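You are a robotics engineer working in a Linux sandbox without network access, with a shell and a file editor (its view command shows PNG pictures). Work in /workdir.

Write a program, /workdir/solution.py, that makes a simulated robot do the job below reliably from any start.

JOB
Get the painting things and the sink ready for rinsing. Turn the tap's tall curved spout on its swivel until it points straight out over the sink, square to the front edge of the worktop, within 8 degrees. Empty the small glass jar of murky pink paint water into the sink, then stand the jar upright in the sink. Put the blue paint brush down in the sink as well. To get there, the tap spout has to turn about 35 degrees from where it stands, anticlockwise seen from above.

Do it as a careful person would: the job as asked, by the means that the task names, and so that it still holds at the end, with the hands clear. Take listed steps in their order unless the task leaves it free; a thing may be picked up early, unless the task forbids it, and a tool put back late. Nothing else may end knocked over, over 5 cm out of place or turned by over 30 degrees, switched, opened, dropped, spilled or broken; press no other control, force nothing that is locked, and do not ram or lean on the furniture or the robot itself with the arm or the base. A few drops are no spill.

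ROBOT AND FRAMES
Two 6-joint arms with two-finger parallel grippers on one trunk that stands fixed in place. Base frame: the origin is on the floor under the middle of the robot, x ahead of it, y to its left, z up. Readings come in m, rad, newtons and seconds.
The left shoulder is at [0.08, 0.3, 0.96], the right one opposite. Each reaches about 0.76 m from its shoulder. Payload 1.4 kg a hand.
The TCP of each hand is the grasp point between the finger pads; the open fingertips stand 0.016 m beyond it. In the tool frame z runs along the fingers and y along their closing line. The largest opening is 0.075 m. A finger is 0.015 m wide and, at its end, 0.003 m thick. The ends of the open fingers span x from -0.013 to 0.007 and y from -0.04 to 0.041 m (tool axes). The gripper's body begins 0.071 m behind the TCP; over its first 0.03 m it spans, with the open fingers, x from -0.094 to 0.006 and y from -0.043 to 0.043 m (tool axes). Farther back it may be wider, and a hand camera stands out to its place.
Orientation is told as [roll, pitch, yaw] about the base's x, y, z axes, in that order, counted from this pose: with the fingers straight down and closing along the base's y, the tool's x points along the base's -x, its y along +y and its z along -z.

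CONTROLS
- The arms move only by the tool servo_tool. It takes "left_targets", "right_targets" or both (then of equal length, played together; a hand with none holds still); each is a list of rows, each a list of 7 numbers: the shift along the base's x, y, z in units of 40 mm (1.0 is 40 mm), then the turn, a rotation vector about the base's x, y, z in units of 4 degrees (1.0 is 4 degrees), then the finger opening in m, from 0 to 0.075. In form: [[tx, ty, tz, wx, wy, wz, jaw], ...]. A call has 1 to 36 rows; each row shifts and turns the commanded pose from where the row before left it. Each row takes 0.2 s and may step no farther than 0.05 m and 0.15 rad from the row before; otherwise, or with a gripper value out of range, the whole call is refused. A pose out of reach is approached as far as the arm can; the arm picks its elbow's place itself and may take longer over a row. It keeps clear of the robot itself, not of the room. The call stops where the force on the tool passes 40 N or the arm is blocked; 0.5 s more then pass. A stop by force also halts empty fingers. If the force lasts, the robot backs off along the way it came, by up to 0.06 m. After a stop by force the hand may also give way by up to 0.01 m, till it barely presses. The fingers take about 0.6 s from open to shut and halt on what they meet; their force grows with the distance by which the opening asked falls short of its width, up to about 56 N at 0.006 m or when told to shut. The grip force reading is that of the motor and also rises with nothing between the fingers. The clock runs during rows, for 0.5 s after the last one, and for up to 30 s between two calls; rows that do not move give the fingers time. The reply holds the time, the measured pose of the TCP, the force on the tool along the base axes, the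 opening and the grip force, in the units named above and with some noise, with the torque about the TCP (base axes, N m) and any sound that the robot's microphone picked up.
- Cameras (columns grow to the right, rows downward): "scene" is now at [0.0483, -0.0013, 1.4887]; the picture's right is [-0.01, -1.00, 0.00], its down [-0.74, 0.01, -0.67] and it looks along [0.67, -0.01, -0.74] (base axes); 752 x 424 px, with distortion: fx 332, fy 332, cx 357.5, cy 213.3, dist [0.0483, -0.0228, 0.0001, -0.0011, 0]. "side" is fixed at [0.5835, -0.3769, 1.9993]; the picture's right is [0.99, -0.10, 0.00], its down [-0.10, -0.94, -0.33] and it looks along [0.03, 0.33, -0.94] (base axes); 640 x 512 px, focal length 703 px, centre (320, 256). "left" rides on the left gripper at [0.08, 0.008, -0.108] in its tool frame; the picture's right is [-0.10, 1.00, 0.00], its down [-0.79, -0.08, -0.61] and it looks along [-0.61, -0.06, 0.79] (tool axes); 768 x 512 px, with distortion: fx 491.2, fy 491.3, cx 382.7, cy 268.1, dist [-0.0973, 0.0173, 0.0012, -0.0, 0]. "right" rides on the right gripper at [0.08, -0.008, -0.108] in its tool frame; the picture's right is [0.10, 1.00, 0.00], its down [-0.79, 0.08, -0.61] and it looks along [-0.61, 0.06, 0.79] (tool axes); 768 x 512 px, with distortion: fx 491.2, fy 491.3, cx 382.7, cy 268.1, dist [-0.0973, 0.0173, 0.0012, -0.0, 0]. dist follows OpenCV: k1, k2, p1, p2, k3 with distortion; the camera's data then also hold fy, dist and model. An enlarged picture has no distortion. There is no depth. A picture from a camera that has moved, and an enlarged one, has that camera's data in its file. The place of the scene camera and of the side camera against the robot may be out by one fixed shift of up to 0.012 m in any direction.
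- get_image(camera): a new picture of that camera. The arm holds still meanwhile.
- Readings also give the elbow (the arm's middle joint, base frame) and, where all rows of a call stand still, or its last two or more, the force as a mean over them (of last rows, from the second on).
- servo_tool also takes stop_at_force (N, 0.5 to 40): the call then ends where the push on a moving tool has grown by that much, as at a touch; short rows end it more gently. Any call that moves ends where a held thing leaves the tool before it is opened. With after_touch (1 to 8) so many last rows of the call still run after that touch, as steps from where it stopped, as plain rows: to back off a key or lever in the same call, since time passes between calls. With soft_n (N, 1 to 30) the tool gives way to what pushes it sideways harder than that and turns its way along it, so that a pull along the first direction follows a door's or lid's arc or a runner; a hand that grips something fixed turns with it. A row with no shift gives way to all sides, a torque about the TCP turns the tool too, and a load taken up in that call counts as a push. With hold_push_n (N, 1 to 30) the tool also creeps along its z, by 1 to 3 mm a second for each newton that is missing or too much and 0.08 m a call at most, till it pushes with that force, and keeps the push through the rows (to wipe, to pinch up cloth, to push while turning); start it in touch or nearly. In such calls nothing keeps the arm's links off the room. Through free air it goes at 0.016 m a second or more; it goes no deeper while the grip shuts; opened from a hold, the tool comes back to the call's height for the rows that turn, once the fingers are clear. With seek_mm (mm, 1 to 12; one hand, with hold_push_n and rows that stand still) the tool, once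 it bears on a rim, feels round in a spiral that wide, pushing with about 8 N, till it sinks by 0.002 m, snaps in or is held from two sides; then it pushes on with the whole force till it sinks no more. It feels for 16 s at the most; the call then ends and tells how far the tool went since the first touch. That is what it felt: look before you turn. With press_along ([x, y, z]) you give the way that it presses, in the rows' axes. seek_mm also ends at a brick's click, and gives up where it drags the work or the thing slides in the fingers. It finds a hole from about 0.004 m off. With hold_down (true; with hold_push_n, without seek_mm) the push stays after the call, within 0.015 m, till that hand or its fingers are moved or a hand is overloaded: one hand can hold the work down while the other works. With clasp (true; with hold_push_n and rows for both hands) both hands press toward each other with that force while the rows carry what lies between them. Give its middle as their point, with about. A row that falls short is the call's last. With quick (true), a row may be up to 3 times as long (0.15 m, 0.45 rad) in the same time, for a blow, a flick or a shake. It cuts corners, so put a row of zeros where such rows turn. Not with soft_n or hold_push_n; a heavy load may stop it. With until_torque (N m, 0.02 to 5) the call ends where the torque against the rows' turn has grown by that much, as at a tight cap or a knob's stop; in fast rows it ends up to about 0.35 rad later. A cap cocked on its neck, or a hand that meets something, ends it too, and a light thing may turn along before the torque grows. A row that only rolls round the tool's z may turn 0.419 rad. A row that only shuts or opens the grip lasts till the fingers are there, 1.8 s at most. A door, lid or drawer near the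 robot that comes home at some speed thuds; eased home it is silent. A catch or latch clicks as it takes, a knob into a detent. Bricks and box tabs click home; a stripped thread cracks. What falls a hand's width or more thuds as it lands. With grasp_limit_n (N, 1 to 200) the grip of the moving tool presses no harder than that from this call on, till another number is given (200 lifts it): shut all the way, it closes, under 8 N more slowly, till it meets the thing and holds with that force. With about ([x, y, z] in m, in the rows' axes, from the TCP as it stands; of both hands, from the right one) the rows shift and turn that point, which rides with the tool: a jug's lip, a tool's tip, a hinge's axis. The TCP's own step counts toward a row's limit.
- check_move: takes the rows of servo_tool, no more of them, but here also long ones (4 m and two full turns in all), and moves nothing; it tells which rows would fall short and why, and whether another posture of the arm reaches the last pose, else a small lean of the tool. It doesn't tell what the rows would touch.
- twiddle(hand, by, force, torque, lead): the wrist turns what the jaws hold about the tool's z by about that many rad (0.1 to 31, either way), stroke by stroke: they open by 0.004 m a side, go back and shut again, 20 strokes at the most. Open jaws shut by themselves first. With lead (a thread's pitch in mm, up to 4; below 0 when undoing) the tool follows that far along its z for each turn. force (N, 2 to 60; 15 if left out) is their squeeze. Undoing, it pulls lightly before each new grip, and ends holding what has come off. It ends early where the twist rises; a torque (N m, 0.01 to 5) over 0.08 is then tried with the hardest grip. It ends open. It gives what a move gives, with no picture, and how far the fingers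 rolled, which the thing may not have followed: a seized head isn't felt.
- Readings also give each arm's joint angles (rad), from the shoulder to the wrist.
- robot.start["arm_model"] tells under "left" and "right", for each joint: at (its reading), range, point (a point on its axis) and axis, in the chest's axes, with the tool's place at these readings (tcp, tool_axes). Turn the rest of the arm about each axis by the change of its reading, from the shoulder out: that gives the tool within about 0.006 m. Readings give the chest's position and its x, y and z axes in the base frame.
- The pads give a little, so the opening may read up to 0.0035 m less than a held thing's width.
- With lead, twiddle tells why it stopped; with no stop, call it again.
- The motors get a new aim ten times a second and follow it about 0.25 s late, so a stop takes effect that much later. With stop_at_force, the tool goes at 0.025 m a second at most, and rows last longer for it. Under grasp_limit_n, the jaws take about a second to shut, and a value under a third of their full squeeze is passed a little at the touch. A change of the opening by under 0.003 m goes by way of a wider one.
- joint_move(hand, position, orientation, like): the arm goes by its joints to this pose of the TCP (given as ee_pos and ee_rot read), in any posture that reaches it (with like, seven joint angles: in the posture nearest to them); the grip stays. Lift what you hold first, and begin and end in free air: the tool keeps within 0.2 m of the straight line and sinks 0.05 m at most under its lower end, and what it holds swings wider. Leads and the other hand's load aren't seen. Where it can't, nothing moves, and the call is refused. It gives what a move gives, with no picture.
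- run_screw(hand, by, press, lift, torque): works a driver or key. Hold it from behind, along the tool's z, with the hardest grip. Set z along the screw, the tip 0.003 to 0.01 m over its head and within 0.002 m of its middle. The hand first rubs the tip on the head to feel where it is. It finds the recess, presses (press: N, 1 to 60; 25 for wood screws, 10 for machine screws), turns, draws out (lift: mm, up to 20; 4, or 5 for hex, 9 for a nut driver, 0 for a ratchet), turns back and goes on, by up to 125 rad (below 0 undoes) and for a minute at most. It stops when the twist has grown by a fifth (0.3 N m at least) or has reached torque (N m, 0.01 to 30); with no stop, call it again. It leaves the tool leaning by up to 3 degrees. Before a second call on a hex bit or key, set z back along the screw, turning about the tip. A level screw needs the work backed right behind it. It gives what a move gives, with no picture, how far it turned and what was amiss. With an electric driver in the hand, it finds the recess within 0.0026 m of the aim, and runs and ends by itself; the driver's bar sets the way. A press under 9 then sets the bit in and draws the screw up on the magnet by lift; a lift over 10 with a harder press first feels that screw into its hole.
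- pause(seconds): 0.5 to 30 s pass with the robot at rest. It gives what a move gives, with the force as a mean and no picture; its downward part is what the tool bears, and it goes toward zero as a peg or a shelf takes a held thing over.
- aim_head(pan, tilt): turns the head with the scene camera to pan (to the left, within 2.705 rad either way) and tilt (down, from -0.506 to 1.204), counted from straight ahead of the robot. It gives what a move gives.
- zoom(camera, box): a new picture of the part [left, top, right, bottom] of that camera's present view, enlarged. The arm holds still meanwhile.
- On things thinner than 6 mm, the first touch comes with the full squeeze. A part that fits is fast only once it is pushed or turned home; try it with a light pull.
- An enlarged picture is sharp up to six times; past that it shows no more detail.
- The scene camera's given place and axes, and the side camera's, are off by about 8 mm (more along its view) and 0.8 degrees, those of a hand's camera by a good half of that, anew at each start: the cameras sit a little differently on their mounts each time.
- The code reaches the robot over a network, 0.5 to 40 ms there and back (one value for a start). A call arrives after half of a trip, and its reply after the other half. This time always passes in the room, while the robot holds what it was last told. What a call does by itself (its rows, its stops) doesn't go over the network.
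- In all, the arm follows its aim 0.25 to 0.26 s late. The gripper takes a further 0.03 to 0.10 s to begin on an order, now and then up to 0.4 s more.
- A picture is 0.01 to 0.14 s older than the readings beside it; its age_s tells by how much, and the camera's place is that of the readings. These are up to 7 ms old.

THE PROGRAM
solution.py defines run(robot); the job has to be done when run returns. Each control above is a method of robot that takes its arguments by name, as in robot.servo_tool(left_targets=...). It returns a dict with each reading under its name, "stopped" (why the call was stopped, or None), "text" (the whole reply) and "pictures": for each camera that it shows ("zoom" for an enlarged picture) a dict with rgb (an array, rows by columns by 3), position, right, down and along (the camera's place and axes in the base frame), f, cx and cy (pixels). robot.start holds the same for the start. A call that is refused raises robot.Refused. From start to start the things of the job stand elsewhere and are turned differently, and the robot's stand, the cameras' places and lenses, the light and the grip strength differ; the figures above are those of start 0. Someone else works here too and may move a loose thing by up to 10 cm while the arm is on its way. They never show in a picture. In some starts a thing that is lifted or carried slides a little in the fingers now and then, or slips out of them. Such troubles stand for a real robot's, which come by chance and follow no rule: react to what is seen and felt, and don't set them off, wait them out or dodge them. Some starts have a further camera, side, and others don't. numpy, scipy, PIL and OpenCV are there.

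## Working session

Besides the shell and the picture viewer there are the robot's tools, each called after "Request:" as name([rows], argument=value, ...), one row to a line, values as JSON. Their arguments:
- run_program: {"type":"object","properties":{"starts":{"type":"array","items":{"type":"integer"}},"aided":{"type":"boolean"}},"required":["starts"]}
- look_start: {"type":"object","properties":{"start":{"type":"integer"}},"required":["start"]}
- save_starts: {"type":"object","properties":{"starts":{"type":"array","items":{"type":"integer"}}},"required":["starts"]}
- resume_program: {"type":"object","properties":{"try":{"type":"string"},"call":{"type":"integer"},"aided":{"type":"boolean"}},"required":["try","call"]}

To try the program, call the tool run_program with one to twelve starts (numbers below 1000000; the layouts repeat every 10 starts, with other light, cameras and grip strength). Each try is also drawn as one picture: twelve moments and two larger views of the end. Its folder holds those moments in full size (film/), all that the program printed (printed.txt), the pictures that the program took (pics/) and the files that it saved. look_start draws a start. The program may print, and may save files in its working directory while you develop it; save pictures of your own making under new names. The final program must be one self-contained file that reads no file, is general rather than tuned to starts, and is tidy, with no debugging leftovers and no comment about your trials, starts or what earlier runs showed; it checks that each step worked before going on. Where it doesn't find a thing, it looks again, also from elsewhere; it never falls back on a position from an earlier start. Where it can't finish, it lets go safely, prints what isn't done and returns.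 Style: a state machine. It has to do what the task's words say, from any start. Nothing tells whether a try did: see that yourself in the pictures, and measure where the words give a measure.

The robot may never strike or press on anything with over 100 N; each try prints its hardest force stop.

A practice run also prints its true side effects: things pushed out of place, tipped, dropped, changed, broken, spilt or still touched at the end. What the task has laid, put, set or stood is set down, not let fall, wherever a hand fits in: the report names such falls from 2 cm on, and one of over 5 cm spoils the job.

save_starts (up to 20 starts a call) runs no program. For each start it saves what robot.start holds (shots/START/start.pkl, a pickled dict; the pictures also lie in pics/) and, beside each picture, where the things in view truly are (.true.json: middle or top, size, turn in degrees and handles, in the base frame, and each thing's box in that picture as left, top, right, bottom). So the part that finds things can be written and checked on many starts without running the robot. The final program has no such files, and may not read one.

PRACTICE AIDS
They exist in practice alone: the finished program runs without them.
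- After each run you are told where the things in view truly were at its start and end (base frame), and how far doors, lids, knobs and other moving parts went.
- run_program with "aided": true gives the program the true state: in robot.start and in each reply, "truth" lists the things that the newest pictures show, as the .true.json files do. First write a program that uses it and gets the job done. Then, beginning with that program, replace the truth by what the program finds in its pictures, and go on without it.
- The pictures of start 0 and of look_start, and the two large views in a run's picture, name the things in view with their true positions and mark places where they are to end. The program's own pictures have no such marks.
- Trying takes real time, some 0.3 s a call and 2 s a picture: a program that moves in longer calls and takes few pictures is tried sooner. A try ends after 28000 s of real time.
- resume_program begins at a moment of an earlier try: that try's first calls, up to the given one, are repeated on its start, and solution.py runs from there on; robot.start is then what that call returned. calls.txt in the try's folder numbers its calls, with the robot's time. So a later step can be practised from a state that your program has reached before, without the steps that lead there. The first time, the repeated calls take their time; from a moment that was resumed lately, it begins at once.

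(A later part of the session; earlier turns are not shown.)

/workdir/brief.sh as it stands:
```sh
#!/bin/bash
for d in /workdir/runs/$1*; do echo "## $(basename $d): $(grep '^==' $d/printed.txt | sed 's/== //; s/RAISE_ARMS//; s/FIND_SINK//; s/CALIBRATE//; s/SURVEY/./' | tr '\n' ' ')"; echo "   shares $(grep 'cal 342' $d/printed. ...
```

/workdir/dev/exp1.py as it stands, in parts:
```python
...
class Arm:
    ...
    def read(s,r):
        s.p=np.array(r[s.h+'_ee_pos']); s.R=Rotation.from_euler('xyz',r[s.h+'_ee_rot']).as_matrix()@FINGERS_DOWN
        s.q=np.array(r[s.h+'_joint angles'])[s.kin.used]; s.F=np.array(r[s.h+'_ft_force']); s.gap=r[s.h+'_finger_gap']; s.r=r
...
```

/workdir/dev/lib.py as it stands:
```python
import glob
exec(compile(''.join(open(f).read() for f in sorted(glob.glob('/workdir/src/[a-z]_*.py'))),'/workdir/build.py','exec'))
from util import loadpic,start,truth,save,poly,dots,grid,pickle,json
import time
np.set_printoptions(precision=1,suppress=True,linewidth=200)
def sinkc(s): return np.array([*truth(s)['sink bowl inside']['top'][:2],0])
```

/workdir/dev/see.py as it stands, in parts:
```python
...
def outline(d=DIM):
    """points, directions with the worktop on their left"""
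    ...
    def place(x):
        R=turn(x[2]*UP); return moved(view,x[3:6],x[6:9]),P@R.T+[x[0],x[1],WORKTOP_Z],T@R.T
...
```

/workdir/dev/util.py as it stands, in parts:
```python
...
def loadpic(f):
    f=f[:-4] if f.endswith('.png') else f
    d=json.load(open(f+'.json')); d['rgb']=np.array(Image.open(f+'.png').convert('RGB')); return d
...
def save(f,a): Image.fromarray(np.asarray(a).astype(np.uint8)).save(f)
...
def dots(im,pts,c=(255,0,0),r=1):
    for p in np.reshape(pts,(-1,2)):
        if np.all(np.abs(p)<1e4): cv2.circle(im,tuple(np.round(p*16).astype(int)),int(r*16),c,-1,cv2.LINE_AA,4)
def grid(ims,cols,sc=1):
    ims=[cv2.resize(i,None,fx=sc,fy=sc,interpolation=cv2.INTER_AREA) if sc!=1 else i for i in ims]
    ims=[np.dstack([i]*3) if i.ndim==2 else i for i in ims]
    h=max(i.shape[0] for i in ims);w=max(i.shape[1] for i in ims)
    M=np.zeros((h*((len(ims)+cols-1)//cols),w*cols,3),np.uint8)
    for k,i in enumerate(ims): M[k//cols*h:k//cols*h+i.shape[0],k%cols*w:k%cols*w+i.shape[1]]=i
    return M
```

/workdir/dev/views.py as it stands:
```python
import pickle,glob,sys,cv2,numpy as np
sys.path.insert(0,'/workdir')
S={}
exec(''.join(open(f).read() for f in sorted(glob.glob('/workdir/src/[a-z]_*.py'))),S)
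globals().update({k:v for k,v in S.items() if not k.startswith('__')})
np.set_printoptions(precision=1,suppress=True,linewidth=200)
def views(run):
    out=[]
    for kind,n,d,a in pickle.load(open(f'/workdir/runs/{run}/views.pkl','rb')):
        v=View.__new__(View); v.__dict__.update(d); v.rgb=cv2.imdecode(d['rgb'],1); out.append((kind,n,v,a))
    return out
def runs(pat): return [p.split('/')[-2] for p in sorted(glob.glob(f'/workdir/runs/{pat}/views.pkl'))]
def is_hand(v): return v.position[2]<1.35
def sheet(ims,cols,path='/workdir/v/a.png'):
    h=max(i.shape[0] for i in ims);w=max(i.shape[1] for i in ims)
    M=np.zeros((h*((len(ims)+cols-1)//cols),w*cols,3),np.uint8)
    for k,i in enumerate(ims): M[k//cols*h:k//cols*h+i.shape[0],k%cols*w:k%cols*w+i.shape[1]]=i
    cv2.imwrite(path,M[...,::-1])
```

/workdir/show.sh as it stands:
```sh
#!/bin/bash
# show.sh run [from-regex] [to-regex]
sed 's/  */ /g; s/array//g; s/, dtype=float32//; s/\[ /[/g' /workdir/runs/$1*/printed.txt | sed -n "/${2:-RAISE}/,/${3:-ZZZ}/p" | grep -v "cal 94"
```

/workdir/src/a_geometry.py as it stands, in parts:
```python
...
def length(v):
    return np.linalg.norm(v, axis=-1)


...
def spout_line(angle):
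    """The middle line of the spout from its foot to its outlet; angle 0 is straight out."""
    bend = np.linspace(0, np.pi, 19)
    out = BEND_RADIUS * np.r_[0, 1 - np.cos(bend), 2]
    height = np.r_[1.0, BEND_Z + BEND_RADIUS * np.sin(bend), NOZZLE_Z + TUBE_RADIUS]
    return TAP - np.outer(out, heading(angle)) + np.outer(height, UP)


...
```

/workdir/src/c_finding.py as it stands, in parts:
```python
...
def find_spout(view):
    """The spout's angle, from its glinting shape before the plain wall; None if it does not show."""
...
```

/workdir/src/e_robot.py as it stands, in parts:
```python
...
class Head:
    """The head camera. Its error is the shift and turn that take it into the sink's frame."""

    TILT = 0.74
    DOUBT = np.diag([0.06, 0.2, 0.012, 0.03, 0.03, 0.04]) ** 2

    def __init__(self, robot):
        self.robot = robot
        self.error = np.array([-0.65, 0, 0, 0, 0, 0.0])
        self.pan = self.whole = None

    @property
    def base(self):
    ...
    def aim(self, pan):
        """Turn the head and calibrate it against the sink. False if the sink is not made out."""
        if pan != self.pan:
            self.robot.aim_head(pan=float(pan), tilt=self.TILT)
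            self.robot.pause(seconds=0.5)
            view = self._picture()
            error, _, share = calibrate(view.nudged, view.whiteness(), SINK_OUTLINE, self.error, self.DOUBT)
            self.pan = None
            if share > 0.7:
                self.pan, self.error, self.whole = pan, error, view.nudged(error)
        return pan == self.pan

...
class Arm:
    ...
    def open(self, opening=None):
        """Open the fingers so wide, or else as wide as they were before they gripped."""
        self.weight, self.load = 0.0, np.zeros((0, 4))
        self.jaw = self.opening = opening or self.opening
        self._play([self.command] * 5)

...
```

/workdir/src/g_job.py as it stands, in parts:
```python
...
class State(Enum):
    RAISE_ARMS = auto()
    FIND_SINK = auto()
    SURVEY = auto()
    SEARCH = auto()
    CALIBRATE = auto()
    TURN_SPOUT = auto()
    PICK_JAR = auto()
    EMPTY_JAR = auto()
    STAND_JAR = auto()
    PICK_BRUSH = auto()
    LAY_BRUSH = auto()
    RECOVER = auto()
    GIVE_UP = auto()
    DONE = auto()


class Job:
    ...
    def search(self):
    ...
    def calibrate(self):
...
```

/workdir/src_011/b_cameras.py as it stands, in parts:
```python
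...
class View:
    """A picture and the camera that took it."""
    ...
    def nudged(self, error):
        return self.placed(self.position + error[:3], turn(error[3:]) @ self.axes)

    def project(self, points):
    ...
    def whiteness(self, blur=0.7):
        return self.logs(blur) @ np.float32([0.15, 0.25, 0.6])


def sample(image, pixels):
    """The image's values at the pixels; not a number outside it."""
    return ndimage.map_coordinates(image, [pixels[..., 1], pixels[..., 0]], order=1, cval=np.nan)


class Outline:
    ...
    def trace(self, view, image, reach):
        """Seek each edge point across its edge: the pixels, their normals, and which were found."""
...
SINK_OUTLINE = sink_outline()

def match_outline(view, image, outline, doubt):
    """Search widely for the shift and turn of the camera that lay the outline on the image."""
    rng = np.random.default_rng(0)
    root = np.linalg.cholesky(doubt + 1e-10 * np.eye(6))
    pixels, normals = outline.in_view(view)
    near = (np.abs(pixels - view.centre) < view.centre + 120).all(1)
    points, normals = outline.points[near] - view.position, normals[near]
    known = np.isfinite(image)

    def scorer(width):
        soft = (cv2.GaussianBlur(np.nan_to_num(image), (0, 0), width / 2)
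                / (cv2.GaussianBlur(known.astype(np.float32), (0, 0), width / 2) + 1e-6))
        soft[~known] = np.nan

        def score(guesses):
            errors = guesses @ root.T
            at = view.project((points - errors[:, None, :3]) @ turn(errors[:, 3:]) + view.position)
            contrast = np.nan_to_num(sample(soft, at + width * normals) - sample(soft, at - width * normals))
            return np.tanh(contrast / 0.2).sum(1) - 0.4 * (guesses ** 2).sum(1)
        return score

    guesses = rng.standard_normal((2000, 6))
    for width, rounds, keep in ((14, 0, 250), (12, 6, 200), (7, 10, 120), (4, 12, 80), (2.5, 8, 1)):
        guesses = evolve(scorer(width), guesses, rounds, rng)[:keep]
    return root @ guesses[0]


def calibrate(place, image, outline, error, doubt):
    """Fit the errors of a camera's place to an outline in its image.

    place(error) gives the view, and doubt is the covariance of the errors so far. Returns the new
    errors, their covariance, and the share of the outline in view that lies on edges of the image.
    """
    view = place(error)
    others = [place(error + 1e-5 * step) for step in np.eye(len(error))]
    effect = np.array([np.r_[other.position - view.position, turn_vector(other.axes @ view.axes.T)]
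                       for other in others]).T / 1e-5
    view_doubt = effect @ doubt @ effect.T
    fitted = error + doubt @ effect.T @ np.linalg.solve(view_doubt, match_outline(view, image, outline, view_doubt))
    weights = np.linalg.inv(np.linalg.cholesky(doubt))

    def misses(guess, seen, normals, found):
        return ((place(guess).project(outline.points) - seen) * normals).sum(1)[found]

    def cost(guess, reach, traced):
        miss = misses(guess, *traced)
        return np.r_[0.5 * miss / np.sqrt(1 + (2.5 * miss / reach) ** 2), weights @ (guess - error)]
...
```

```bash
cd /workdir; bash brief.sh 015 | grep -v shares | sed 's/TURN_SPOUT/SP/g; s/PICK_/P/g; s/EMPTY_JAR/E/g; s/STAND_JAR/S/g; s/LAY_BRUSH/L/g'; cat > dev/piv.py <<'EOF'
import sys,re,glob
for d in sorted(glob.glob(f'/workdir/runs/{sys.argv[1]}*')):
    out=[];b=[]
    for l in open(d+'/printed.txt'):
        m=re.search(r'TRUE.*rel \[(.*)\] tilt (\d+) (\d+) yaw (\S+) gap (\S+)',l)
        if m and float(m[5])<20: out.append(f"{m[5]}/{int(m[2])-int(m[3])}/{float(m[1].split()[2]):.0f}")
        m=re.search(r'TRUB.*rel \[(.*?)\] (\S+) (.*) gap (\S+)',l)
        if m: b.append(','.join(f'{float(x):.0f}' for x in m[1].split()[::2])+f'/{m[2]}/{m[4]}')
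    print(d.split('start')[1],' '.join(out),'|',' '.join(b[:2]+b[3:4]))
EOF
python dev/piv.py 015; bash show.sh 015_start49 PICK_JAR | grep -E "rim|choose" | head -12
```

```text
## 015_start41:   .  .  . SP . PJAR E S . PBRUSH L . 
## 015_start42:   .  .  . SP . PJAR E S . PBRUSH RECOVER . PBRUSH L . 
PBRUSH: the brush is not where it was
## 015_start43:   .  .  . SP . PJAR E S . PBRUSH L . 
## 015_start44:   .  .  . SP . PJAR E S . PBRUSH L . 
## 015_start45:   .  .  . SP . SP . PJAR E S . PBRUSH L . PBRUSH L . 
## 015_start46:   .  .  . SP . PJAR E S . PBRUSH L . 
## 015_start47:   .  .  . SP . PJAR E S . PBRUSH RECOVER . PBRUSH L . 
PBRUSH: the brush is not where it was
## 015_start48:   .  .  . SP . SP . PJAR RECOVER . PJAR E S . PBRUSH L . SEARCH 
PJAR: stopped in row 13 (right hand): the held thing left the tool; the commanded pose is now the measured one
## 015_start49:   .  .  . SP . SP . SP . SP . SP . SP . SP . GIVE_UP 
Not seen to be done: turn the spout straight; empty the jar into the sink; stand the jar in the sink; put the brush in the sink
## 015_start50:   .  .  . SP . PJAR E S . PBRUSH L . 
#123 t275 r {'right hand out of reach, approached as far as the arm can': "row 1 (row 1: the arm can't take that pose from this posture; short by 0.0 
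## 015_start51:   .  .  . SP . PJAR E S . PBRUSH L . 
## 015_start54:   .  .  . SP . PJAR E S . PBRUSH L . 
41 12.1/0/2 11.3/1/1 11.2/1/2 11.2/-2/-1 11.0/-2/2 10.9/3/1 10.0/5/-0 9.9/5/-1 9.9/5/-1 | 4,17/1/6.7 2,18/13/6.7 2,18/13/6.7
42 11.4/1/4 11.4/1/4 11.4/1/3 11.3/-1/1 11.1/-2/2 11.0/1/4 11.0/0/4 11.0/0/4 11.0/1/4 | -2,15/2/7.3 -2,16/15/7.4 -1,16/15/7.4
43 11.3/1/-0 11.3/0/-1 11.3/0/-1 11.1/-1/-3 11.0/-1/4 11.0/-1/-0 10.9/0/-3 10.9/0/-2 10.9/0/-2 | 9,22/2/6.8 7,20/10/6.8 8,20/11/6.4
44 11.2/1/-1 11.2/1/-1 11.2/1/-1 11.2/-2/-2 11.1/-2/3 11.1/0/-2 11.1/0/-2 11.0/0/-1 11.0/0/-1 | 5,16/2/6.8 7,13/20/6.8 6,13/20/6.8
45 11.3/0/2 11.3/1/0 10.5/3/1 10.5/-1/-2 10.2/-3/-1 9.8/6/0 8.8/10/1 8.8/10/2 8.3/10/2 | 4,13/2/6.9 5,14/5/6.9 5,14/5/6.9
46 12.1/2/1 12.0/1/-0 12.0/-2/-1 12.0/-2/-0 11.7/-2/7 11.7/2/-1 11.5/0/-3 11.5/0/-2 11.5/0/-1 | -1,22/3/7.0 0,20/9/7.0 0,20/10/7.0
47 11.5/1/1 11.5/0/-0 11.5/1/1 11.5/-1/-1 9.0/-5/1 9.0/4/0 9.0/5/-1 9.0/5/0 9.0/6/0 | -2,18/1/6.9 -0,19/20/6.9 -1,20/20/6.9
48 11.2/0/-1 11.2/0/-2 9.0/6/-5 9.0/5/-7 9.0/4/-6 9.0/2/-8 9.0/-2/-2 8.4/7/-6 7.3/11/-10 7.3/11/-10 7.3/11/-10 | 3,21/1/6.9 6,20/11/6.9 6,19/11/6.9
49  | 
50 11.9/1/-2 11.2/0/-2 11.2/1/-4 11.1/-1/-6 11.0/-3/5 10.6/0/-4 10.6/1/-6 10.6/1/-4 10.6/1/-4 | 8,20/1/6.8 9,19/8/6.8 8,19/9/6.8
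51 11.7/0/1 11.1/-1/-0 11.1/0/0 10.1/-1/-3 9.6/-2/2 8.3/10/-1 8.2/9/-3 8.2/9/-3 8.2/9/-3 | 2,19/3/6.8 2,18/11/6.8 2,18/11/6.8
54 10.1/1/-2 10.0/-1/-3 10.0/0/-2 9.0/1/-5 8.3/-4/-4 8.2/6/-3 8.2/7/-3 8.2/7/-3 8.2/7/-3 | 2,16/2/6.9 3,15/20/6.9 3,15/20/6.9
```

```bash
cd /workdir; bash show.sh 015_start48 PICK_JAR EMPTY | cut -c1-190 | sed 's/qlag[^F]*F/F/' | head -32; for s in 42 47; do bash brief.sh 015_start$s 'fitb|brush \(' | tail -1 | cut -c150-; done;  bash brief.sh 015_start49 'spout -?[0-9N]' | tail -1; bash show.sh 015_start50 LAY_BRUSH | grep "#12[1-4]" | cut -c1-420
```

```text
== PICK_JAR
 choose take the jar right 1.51 -0.89 lean 26 bank 15
 #74 t189 r at [-507.9 -349.7 1106.5] miss [1.8 0.1 0.3] F [0 0 -1] gap 35.8 0.0 
 #75 t194 r at [-265.3 -84.7 1054.4] miss [-3.1 -3.5 0.1] F [-4 -2 -3] gap 35.8 0.1 
 #76 rim (([-269. , -93.5, 1006.1]), ([0.3, 2.4, 1.1]), ([93.3]))
 #77 t199 r at [-264.2 -74.4 1033.6] miss [2. -0.9 -2.3] F [3 0 1] gap 35.8 0.0 
 #78 t202 r at [-265.7 -61.6 991.7] miss [0.5 -0.9 3.7] F [0 -1 1] gap 35.8 0.0 
 TRUE [-268. -95. 958.] rel [0.2 -0.7 -4.1] tilt 0 0 yaw 16.0 gap 35.8
 #80 t204 r at [-265.4 -60.7 990.8] miss [0.9 -0. 2.9] F [-1 -1 3] gap 35.8 0.0 
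 #81 t205 r at [-264.8 -60.5 990.3] miss [1.5 0.2 2.4] F [1 -1 2] gap 35.8 0.1 
 #82 t207 r at [-263.8 -60.5 989.6] miss [2.4 0.2 1.7] F [-2 -2 0] gap 35.7 0.1 
 #83 t208 r at [-264. -60.5 989.5] miss [2.3 0.2 1.6] F [1 0 3] gap 35.7 0.0 
 #84 t210 r at [-265.1 -60.7 988.6] miss [1.1 -0. 0.7] F [1 -1 3] gap 11.2 54.8 
 TRUE [-266. -93. 958.] rel [2. 0.4 -1.2] tilt 0 0 yaw 20.0 gap 11.2
 #86 water True
 #87 t213 r at [-266.5 -59.3 1012.4] miss [-0.2 1.4 -5.5] F [-1 -1 -6] gap 11.2 54.7 
 TRUE [-268. -91. 981.] rel [1.5 1. -1.9] tilt 1 1 yaw 21.0 gap 11.2
 #89 t216 r at [-228.7 -72.7 1072.3] miss [-30.3 24.5 -32.4] F [2 0 2] gap 0.1 42.1 stopped in row 13 (right hand): the held thing left the tool; th
PICK_JAR: stopped in row 13 (right hand): the held thing left the tool; the commanded pose is now the measured one
== RECOVER
 #90 t218 r at [-228.8 -72.7 1072.2] miss [-0.1 -0. -0.1] F [0 0 0] gap 36.0 0.1 
 #91 t222 r at [-229. -99.4 1170.6] miss [-1.8 0.3 2.1] F [-4 1 -5] gap 36.0 0.1 
== SURVEY
 #92 t227 r at [-510.6 -352.8 1110. ] miss [-0.9 -2.9 3.8] F [2 2 1] gap 36.0 0.1 
 #93 t229 r at [-511.3 -352.5 1109.3] miss [-1.5 -2.6 3.1] F [2 0 2] gap 75.2 0.0 
 #95 spout -1.5
 #96 rim (([-235.6, -43.9, 1008. ]), ([-10.7, 6.4, 0. ]), ([65.5]))
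 #96 brush (([-247.5, 115.9, 910. ]), -90)
== PICK_JAR
 choose take the jar right 1.49 -0.88 lean 26 bank 15
 #97 t234 r at [-511. -352.2 1109. ] miss [-1.3 -2.3 2.8] F [1 -2 2] gap 36.0 0.1 
 #98 t239 r at [-227.9 -32.6 1061.5] miss [-2.9 -1.2 4.1] F [-3 -2 -1] gap 36.0 0.1 
], -79; #98 brush [-265.1, -20.6, 910. ], -79; #102 fitb None; #109 brush [-274.7, -93.8, 910. ], -80; #113 fitb [-2. -0.4 -0. ]; #116 fitb [0. 0. 0.]; #133 brush [-36.5, 58. , 740. ], -90;
74; #104 brush [-278.6, 47. , 910. ], -74; #108 fitb None; #115 brush [-273.2, 137.4, 910. ], -73; #119 fitb [0. 0. 0.]; #122 fitb [-1. -0.3 -0. ]; #140 brush [13.2, 105.5, 740. ], 29;
 #12 spout -37.5; #27 spout -37.5; #40 spout -37.5; #55 spout -4.5; #72 spout -4.5; #88 spout -5.0; #104 spout -5.0; #119 spout -5.0; #135 spout -4.5; #151 spout -5.5;
 #121 t271 r at [9.9 81.1 763.7] miss [6.2 1.2 5.9] qlag [0 6 32 5 -13 4] ++++-+ F [4 1 2] gap 6.8 55.8 
 #122 t273 r at [9.6 81.5 763.7] miss [5.9 1.6 5.9] qlag [0 7 30 15 -12 4] ++++-+ F [4 2 3] gap 6.8 56.0 
 #123 t275 r at [13.6 79.9 767.3] miss [9.9 -0. 9.5] qlag [3 10 29 30 -17 6] ++++-+ F [1 0 0] gap 18.2 0.0 {'right hand out of reach, approached as far as the arm can': "row 1 (row 1: the arm can't take that pose from this posture; short by 0.0 m and 0.07 rad)"}
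 #124 t279 r at [2.6 79.3 803.3] miss [-1.1 -0.6 -14.5] qlag [-4 27 -134 146 -18 1] +--++- F [5 1 -2] gap 18.2 0.0 
```

```bash
cd /workdir/dev; python - <<'EOF'
from views import *
V=[x for x in views('015_start49') if x[0]=='find_spout']
ims=[]
for i in (0,3,5):
    v=V[i][2]; a=find_spout(v); im=v.rgb.copy(); print(np.degrees(a), im.shape)
    cv2.polylines(im,[np.int32(v.project(spout_line(a)))],False,(255,0,0),1)
    cv2.polylines(im,[np.int32(v.project(spout_line(np.radians(-35 if i==0 else -1.4))))],False,(0,255,0),1)
    ims.append(im[:,100:-130])
sheet(ims,3)
EOF
```

```text
-37.5 (421, 752, 3)
-4.5 (421, 752, 3)
-5.0 (421, 752, 3)
```

View /workdir/v/a.png

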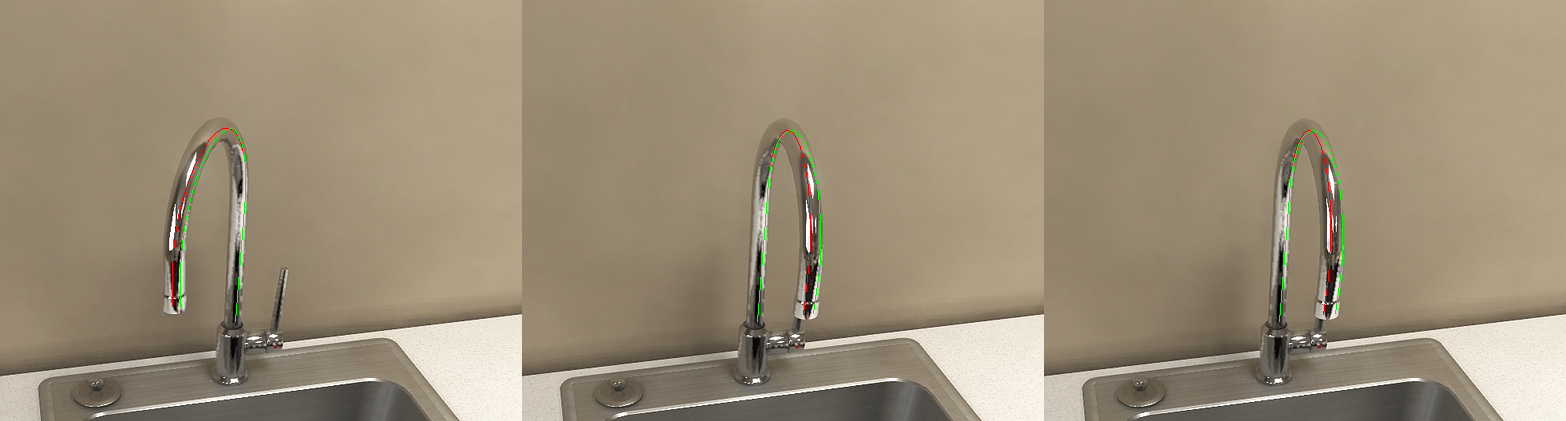

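```bash
cd /workdir; for d in runs/0{08,09,11,14,15}*; do echo -n "$(basename $d | sed 's/_start/:/') $(grep -m1 ' spout -' $d/printed.txt | sed 's/.*spout//');"; done; echo; for s in 49 41 46; do grep 'cal 342' runs/015_start$s/printed.txt | sed -n '1,2p;6p;10p' | sed 's/  */ /g' | cut -c1-170; done; ls runs/015_start49/pics | head -20 | tr '\n' ' '; cat dev/util.py | head -40
```

```text
008:1  -34.5;008:4  -35.0;008:5  -35.0;008:6  -35.0;008:7  -35.0;008:8  -35.0;008:9  -35.0;009:20  -35.0;009:21  -34.5;009:22  -35.0;009:23  -35.0;009:24  -35.0;009:25  -35.0;009:26  -34.5;009:27  -35.0;009:28  -35.0;009:29  -35.0;009:30  -34.5;009:31  -35.0;011:1  -35.0;011:21  -35.0;011:28  -35.0;011:32  -35.0;011:33  -35.0;011:34  -35.0;011:35  -35.0;011:36  -35.0;011:37  -35.0;011:38  -35.0;011:39  -35.0;011:40  -35.0;014:32  -35.0;014:34  -35.0;014:35  -35.0;014:38  -35.0;015:41  -35.0;015:42  -35.0;015:43  -35.0;015:44  -35.0;015:45  -35.0;015:46  -35.0;015:47  -34.5;015:48  -35.0;015:49  -37.5;015:50  -35.0;015:51  -35.0;015:54  -34.5;
 #7 cal 342 share 0.77 [-565. 266.8 -6.5 -3.1 48.1 -12.8] moved [ 85. 266.8 -6.5]
 #10 cal 342 share 0.73 [-566.6 263.6 -3.8 0.3 48.4 -10.6] moved [-1.7 -3.3 2.7]
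 #21 cal 342 share 0.89 [ 12.7 2.6 -3.9 30.2 44.7 -11.8 -625.2 249.5 1.6 11.3 -0.5 -8.1 2.2 6.8 -3. ] moved [-1.4 -0.2 0.3]
 #34 cal 342 share 0.88 [ -4.7 -13.7 -0.2 60.6 -30.7 2.3 -612.7 246.8 -1.7 -8.5 -1.5 3. -8.8 -0.6 2.2] moved [ 1.8 0.8 -0.4]
 #7 cal 342 share 0.89 [-619.8 289.2 -5.3 12.5 14.5 4.4] moved [ 30.2 289.2 -5.3]
 #10 cal 342 share 0.93 [-618.3 294.2 -6.4 3.3 16.9 3.9] moved [ 1.5 5.1 -1.1]
 #21 cal 342 share 0.83 [ -1.1 1. 13.4 48.9 5.9 -21.9 -616.9 300.4 1.5 7.1 1.5 -3.7 1. -3.7 -0.1] moved [3.3 0.5 0.9]
 #34 cal 342 share 0.85 [ -0.7 0.1 1.5 24.8 18.8 -31.8 -623.6 303.6 1. -5.6 1.7 4.4 -6. -2.5 3.5] moved [ 0.9 -0.4 0.2]
 #7 cal 342 share 0.89 [-624.4 258.6 1.5 -6. 12.6 -2.5] moved [ 25.6 258.6 1.5]
 #10 cal 342 share 0.90 [-626.1 260. 1.8 -10.5 8.9 -2.7] moved [-1.7 1.4 0.3]
 #21 cal 342 share 0.90 [ -14.7 -1.2 6. 47.2 -0. -53.5 -622.6 244.7 0.9 0.2 0.3 -1.3 -1.4 4. -5.4] moved [-2.1 -0.2 2.3]
 #34 cal 342 share 0.91 [ 9.1 0.2 2.2 81.7 6.6 71.6 -610.5 247.6 1.5 3.2 -0.9 4.8 -5.9 -6.7 -0.8] moved [-0. 3.7 -1.8]
000_left.json 000_left.png 000_right.json 000_right.png 000_scene.json 000_scene.png 000_side.json 000_side.png 010_scene.json 010_scene.png 013_scene.json 013_scene.png 014_scene.json 014_scene.png 015_zoom.json 015_zoom.png 016_zoom.json 016_zoom.png 019_left.json 019_left.png import json,pickle,numpy as np,cv2
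from PIL import Image
def loadpic(f):
    f=f[:-4] if f.endswith('.png') else f
    d=json.load(open(f+'.json')); d['rgb']=np.array(Image.open(f+'.png').convert('RGB')); return d
def start(s): return pickle.load(open(f'/workdir/shots/{s}/start.pkl','rb'))
def truth(s): return {t['name']:t for t in json.load(open(f'/workdir/shots/{s%10}/pics/000_scene.true.json'))['things']}
def save(f,a): Image.fromarray(np.asarray(a).astype(np.uint8)).save(f)
def poly(im,pts,c=(0,255,0),closed=False):
    cv2.polylines(im,[np.round(np.clip(pts,-1e4,1e4)*16).astype(np.int32)],closed,c,1,cv2.LINE_AA,4)
def dots(im,pts,c=(255,0,0),r=1):
    for p in np.reshape(pts,(-1,2)):
        if np.all(np.abs(p)<1e4): cv2.circle(im,tuple(np.round(p*16).astype(int)),int(r*16),c,-1,cv2.LINE_AA,4)
def grid(ims,cols,sc=1):
    ims=[cv2.resize(i,None,fx=sc,fy=sc,interpolation=cv2.INTER_AREA) if sc!=1 else i for i in ims]
    ims=[np.dstack([i]*3) if i.ndim==2 else i for i in ims]
    h=max(i.shape[0] for i in ims);w=max(i.shape[1] for i in ims)
    M=np.zeros((h*((len(ims)+cols-1)//cols),w*cols,3),np.uint8)
    for k,i in enumerate(ims): M[k//cols*h:k//cols*h+i.shape[0],k%cols*w:k%cols*w+i.shape[1]]=i
    return M
```

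```bash
cd /workdir/dev; cat > t42.py <<'EOF'
from lib import *
v=View(loadpic('/workdir/runs/015_start49/pics/013_scene'))
ims=[]
for e0,D in ((np.array([-0.65,0,0,0,0,0.]),Head.DOUBT),(np.array([-0.627,0.25,0,0,0,0.]),np.diag([.008,.008,.008,.02,.02,.02])**2)):
    e,_,sh=calibrate(v.nudged,v.whiteness(),SINK_OUTLINE,e0,D); print(e*1e3,sh)
    w=v.nudged(e); im=cv2.resize(v.rgb,None,fx=2.5,fy=2.5,interpolation=cv2.INTER_CUBIC)
    dots(im,(w.project(SINK_OUTLINE.points)+0.5)*2.5-0.5); ims.append(im[300:900,700:1450])
save('/workdir/v/a.png',grid(ims,2))
EOF
OMP_NUM_THREADS=1 python t42.py; cd ..; for d in runs/0{08,09,11,14,15}*; do echo -n "$(grep -m2 'cal 342' $d/printed.txt | sed 's/.*share 0.//; s/ .*//' | tr '\n' ' ');"; done
```

```text
[-611.7  250.3  -15.    10.9   14.6    3.8] 0.9239766081871345
[-612.   249.6  -14.2   11.6   14.8    4.3] 0.9239766081871345
92 92 ;96 96 ;95 97 ;91 92 ;96 96 ;96 95 ;92 94 ;94 94 ;94 92 ;95 96 ;96 95 ;96 95 ;96 96 ;94 92 ;96 96 ;96 97 ;93 94 ;95 94 ;91 91 ;92 92 ;94 93 ;96 97 ;95 96 ;96 96 ;97 97 ;96 97 ;91 93 ;96 96 ;97 97 ;92 92 ;96 95 ;96 96 ;96 97 ;96 97 ;97 97 ;89 93 ;95 95 ;95 95 ;97 97 ;97 98 ;89 90 ;96 96 ;97 96 ;77 73 ;95 95 ;92 92 ;96 96 ;
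```

View /workdir/v/a.png

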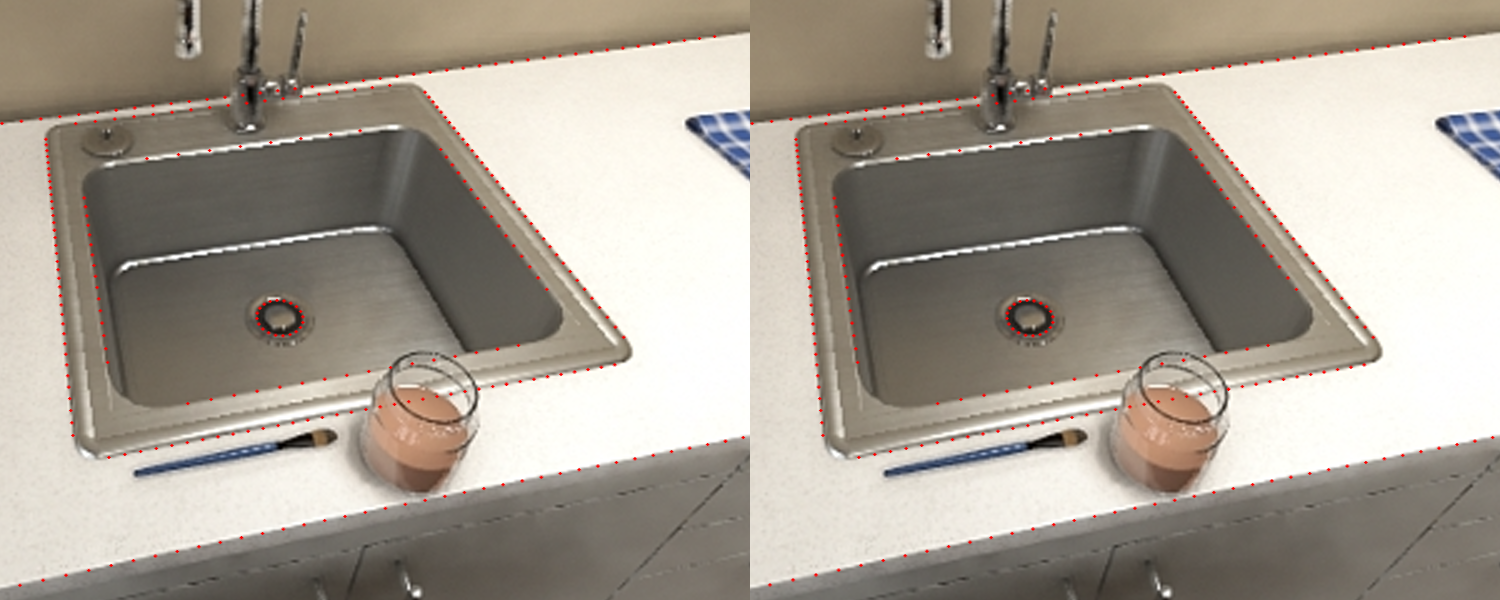

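```bash
cd /workdir; python - <<'EOF'
p='src/b_cameras.py'; s=open(p).read()
s=s.replace('''def match_outline(view, image, outline, doubt):
    """Search widely for the shift and turn of the camera that lay the outline on the image."""
    rng = np.random.default_rng(0)
''','''def match_outline(view, image, outline, doubt, rng):
    """Search widely for the shift and turn of the camera that lay the outline on the image."""
''')
a=s.index("    fitted = error + doubt @ effect.T")
s=s[:a]+'''    gain, weights = doubt @ effect.T @ np.linalg.inv(view_doubt), np.linalg.inv(np.linalg.cholesky(doubt))

    def misses(guess, seen, normals, found):
        return ((place(guess).project(outline.points) - seen) * normals).sum(1)[found]

    def cost(guess, reach, traced):
        miss = misses(guess, *traced)
        return np.r_[0.5 * miss / np.sqrt(1 + (2.5 * miss / reach) ** 2), weights @ (guess - error)]

    def attempt(seed):
        fitted = error + gain @ match_outline(view, image, outline, view_doubt, np.random.default_rng(seed))
        for reach in (8, 5, 3, 2):
            traced = outline.trace(place(fitted), image, reach)
            fit = least_squares(cost, fitted, x_scale=0.01, max_nfev=8, args=(reach, traced))
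            fitted = fit.x
        in_view = np.isfinite(sample(image, place(fitted).project(outline.points))).sum()
        share = (np.abs(misses(fitted, *traced)) < 1.3).sum() / max(in_view, 80)
        return fitted, np.linalg.inv(fit.jac.T @ fit.jac), share

    return max(map(attempt, range(attempts)), key=lambda result: result[2])


'''
s=s.replace("def calibrate(place, image, outline, error, doubt):","def calibrate(place, image, outline, error, doubt, attempts=3):")
s=s.replace("""errors, their covariance, and the share of the outline in view that lies on edges of the image.
""","""errors, their covariance, and the share of the outline in view that lies on edges of the image,
    all from the best of several attempts.
""")
open(p,'w').write(s)
EOF
cd dev; cat > t43.py <<'EOF'
from lib import *
import lib,re
from multiprocessing import Pool
src=open('/workdir/src/b_cameras.py').read(); src=src[src.index('def calibrate('):].replace("return max(map(attempt, range(attempts)), key=lambda result: result[2])","return list(map(attempt, range(attempts)))")
exec(src)
def one(d):
    k=int(d.split('start')[1]); out=[]
    for f in sorted(glob.glob(d+'/pics/0[01]*_scene.png'))[1:3]:
        v=View(loadpic(f)); t=time.time()
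        R=calibrate(v.nudged,v.whiteness(),SINK_OUTLINE,np.array([-0.65,0,0,0,0,0.]),Head.DOUBT,6)
        b=max(R,key=lambda r:r[2])
        out.append(''.join('.' if length(r[0][:3]-b[0][:3])<0.008 else f'({r[2]:.2f} {length(r[0][:3]-b[0][:3])*1e3:.0f})' for r in R)+f' {b[2]:.2f} {((b[0][:3]+sinkc(k))*1e3).round().astype(int)}')
    return f'{k} '+' | '.join(out)+f' t{time.time()-t:.1f}'
ds={d.split('start')[1]:d for d in sorted(glob.glob('/workdir/runs/0*')) if d.split('/')[-1][:3] in('008','009','011','015')}
L=Pool(2).map(one,list(ds.values()))
print(len(L)); print('\n'.join(l for l in L if '(' in l)); print(L[0])
EOF
OMP_NUM_THREADS=1 python t43.py
```

```text
40
49 (0.77 50)(0.77 50)(0.77 50).(0.78 50)(0.77 50) 0.94 [ 15   2 -15] | ...... 0.92 [ 15   0 -15] t2.3
1 ...... 0.92 [ -6 -12   0] | ...... 0.92 [ -6 -12   0] t2.4
```

```bash
cd /workdir/dev; sed -i 's/013_scene/010_scene/; s/SINK_OUTLINE,e0,D)/SINK_OUTLINE,e0,D,1)/; s/300:900,700:1450/280:900,780:1580/' t42.py; OMP_NUM_THREADS=1 python t42.py
```

```text
[-565.   266.8   -6.5   -3.1   48.1  -12.8] 0.7671641791044777
[-611.9  251.2  -13.9   10.4   15.9    4. ] 0.9375
```

View /workdir/v/a.png

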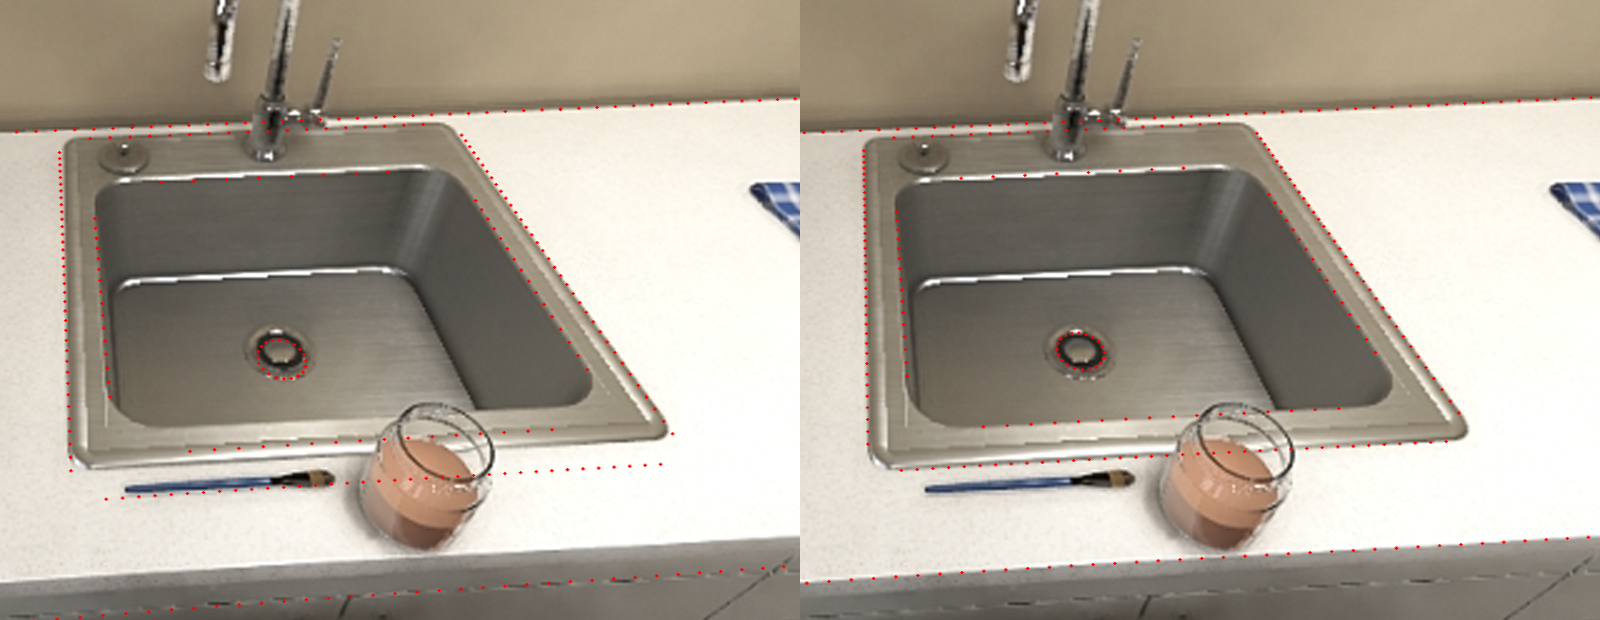

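```bash
cd /workdir; python - <<'EOF'
p='src/b_cameras.py'; s=open(p).read()
s=s.replace('''def match_outline(view, image, outline, doubt, rng):
    """Search widely for the shift and turn of the camera that lay the outline on the image."""
''','''def match_outline(view, image, outline, doubt, coarsest):
    """Search from coarse to fine for the shift and turn of the camera that lay the outline on the image."""
    rng = np.random.default_rng(coarsest)
''')
s=s.replace("for width, rounds, keep in ((14, 0, 250), (12, 6, 200), (7, 10, 120), (4, 12, 80), (2.5, 8, 1)):",
"for width, rounds, keep in zip(np.geomspace(coarsest, 2.5, 5), (0, 8, 12, 12, 8), (250, 200, 120, 80, 1)):")
s=s.replace("def attempt(seed):","def attempt(coarsest):").replace("view_doubt, np.random.default_rng(seed))","view_doubt, coarsest)")
s=s.replace("map(attempt, range(attempts))","map(attempt, (16, 10, 6, 4))").replace(", doubt, attempts=3):",", doubt):")
open(p,'w').write(s)
p='src/e_robot.py'; s=open(p).read()
s=s.replace("DOUBT = np.diag([0.06, 0.2, 0.012, 0.03, 0.03, 0.04]) ** 2","""AHEAD = np.array([-0.65, 0, 0, 0, 0, 0])
    DOUBT = np.diag([0.06, 0.2, 0.012, 0.018, 0.018, 0.03]) ** 2""")
s=s.replace("""        self.error = np.array([-0.65, 0, 0, 0, 0, 0.0])
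        self.pan = self.whole = None""","""        self.pan = self.error = self.whole = None""")
s=s.replace("SINK_OUTLINE, self.error, self.DOUBT)","SINK_OUTLINE, self.AHEAD, self.DOUBT)").replace("""            if share > 0.7:
                self.pan,""","""            if share > 0.81:
                self.pan,""")
open(p,'w').write(s)
EOF
cd dev; sed -i 's/range(attempts)/(16, 10, 6, 4)/g; s/Head.DOUBT,6)/Head.DOUBT)/' t43.py; OMP_NUM_THREADS=1 python t43.py
```

```text
40

1 .... 0.92 [ -6 -12   1] | .... 0.91 [ -6 -12   0] t1.4
```

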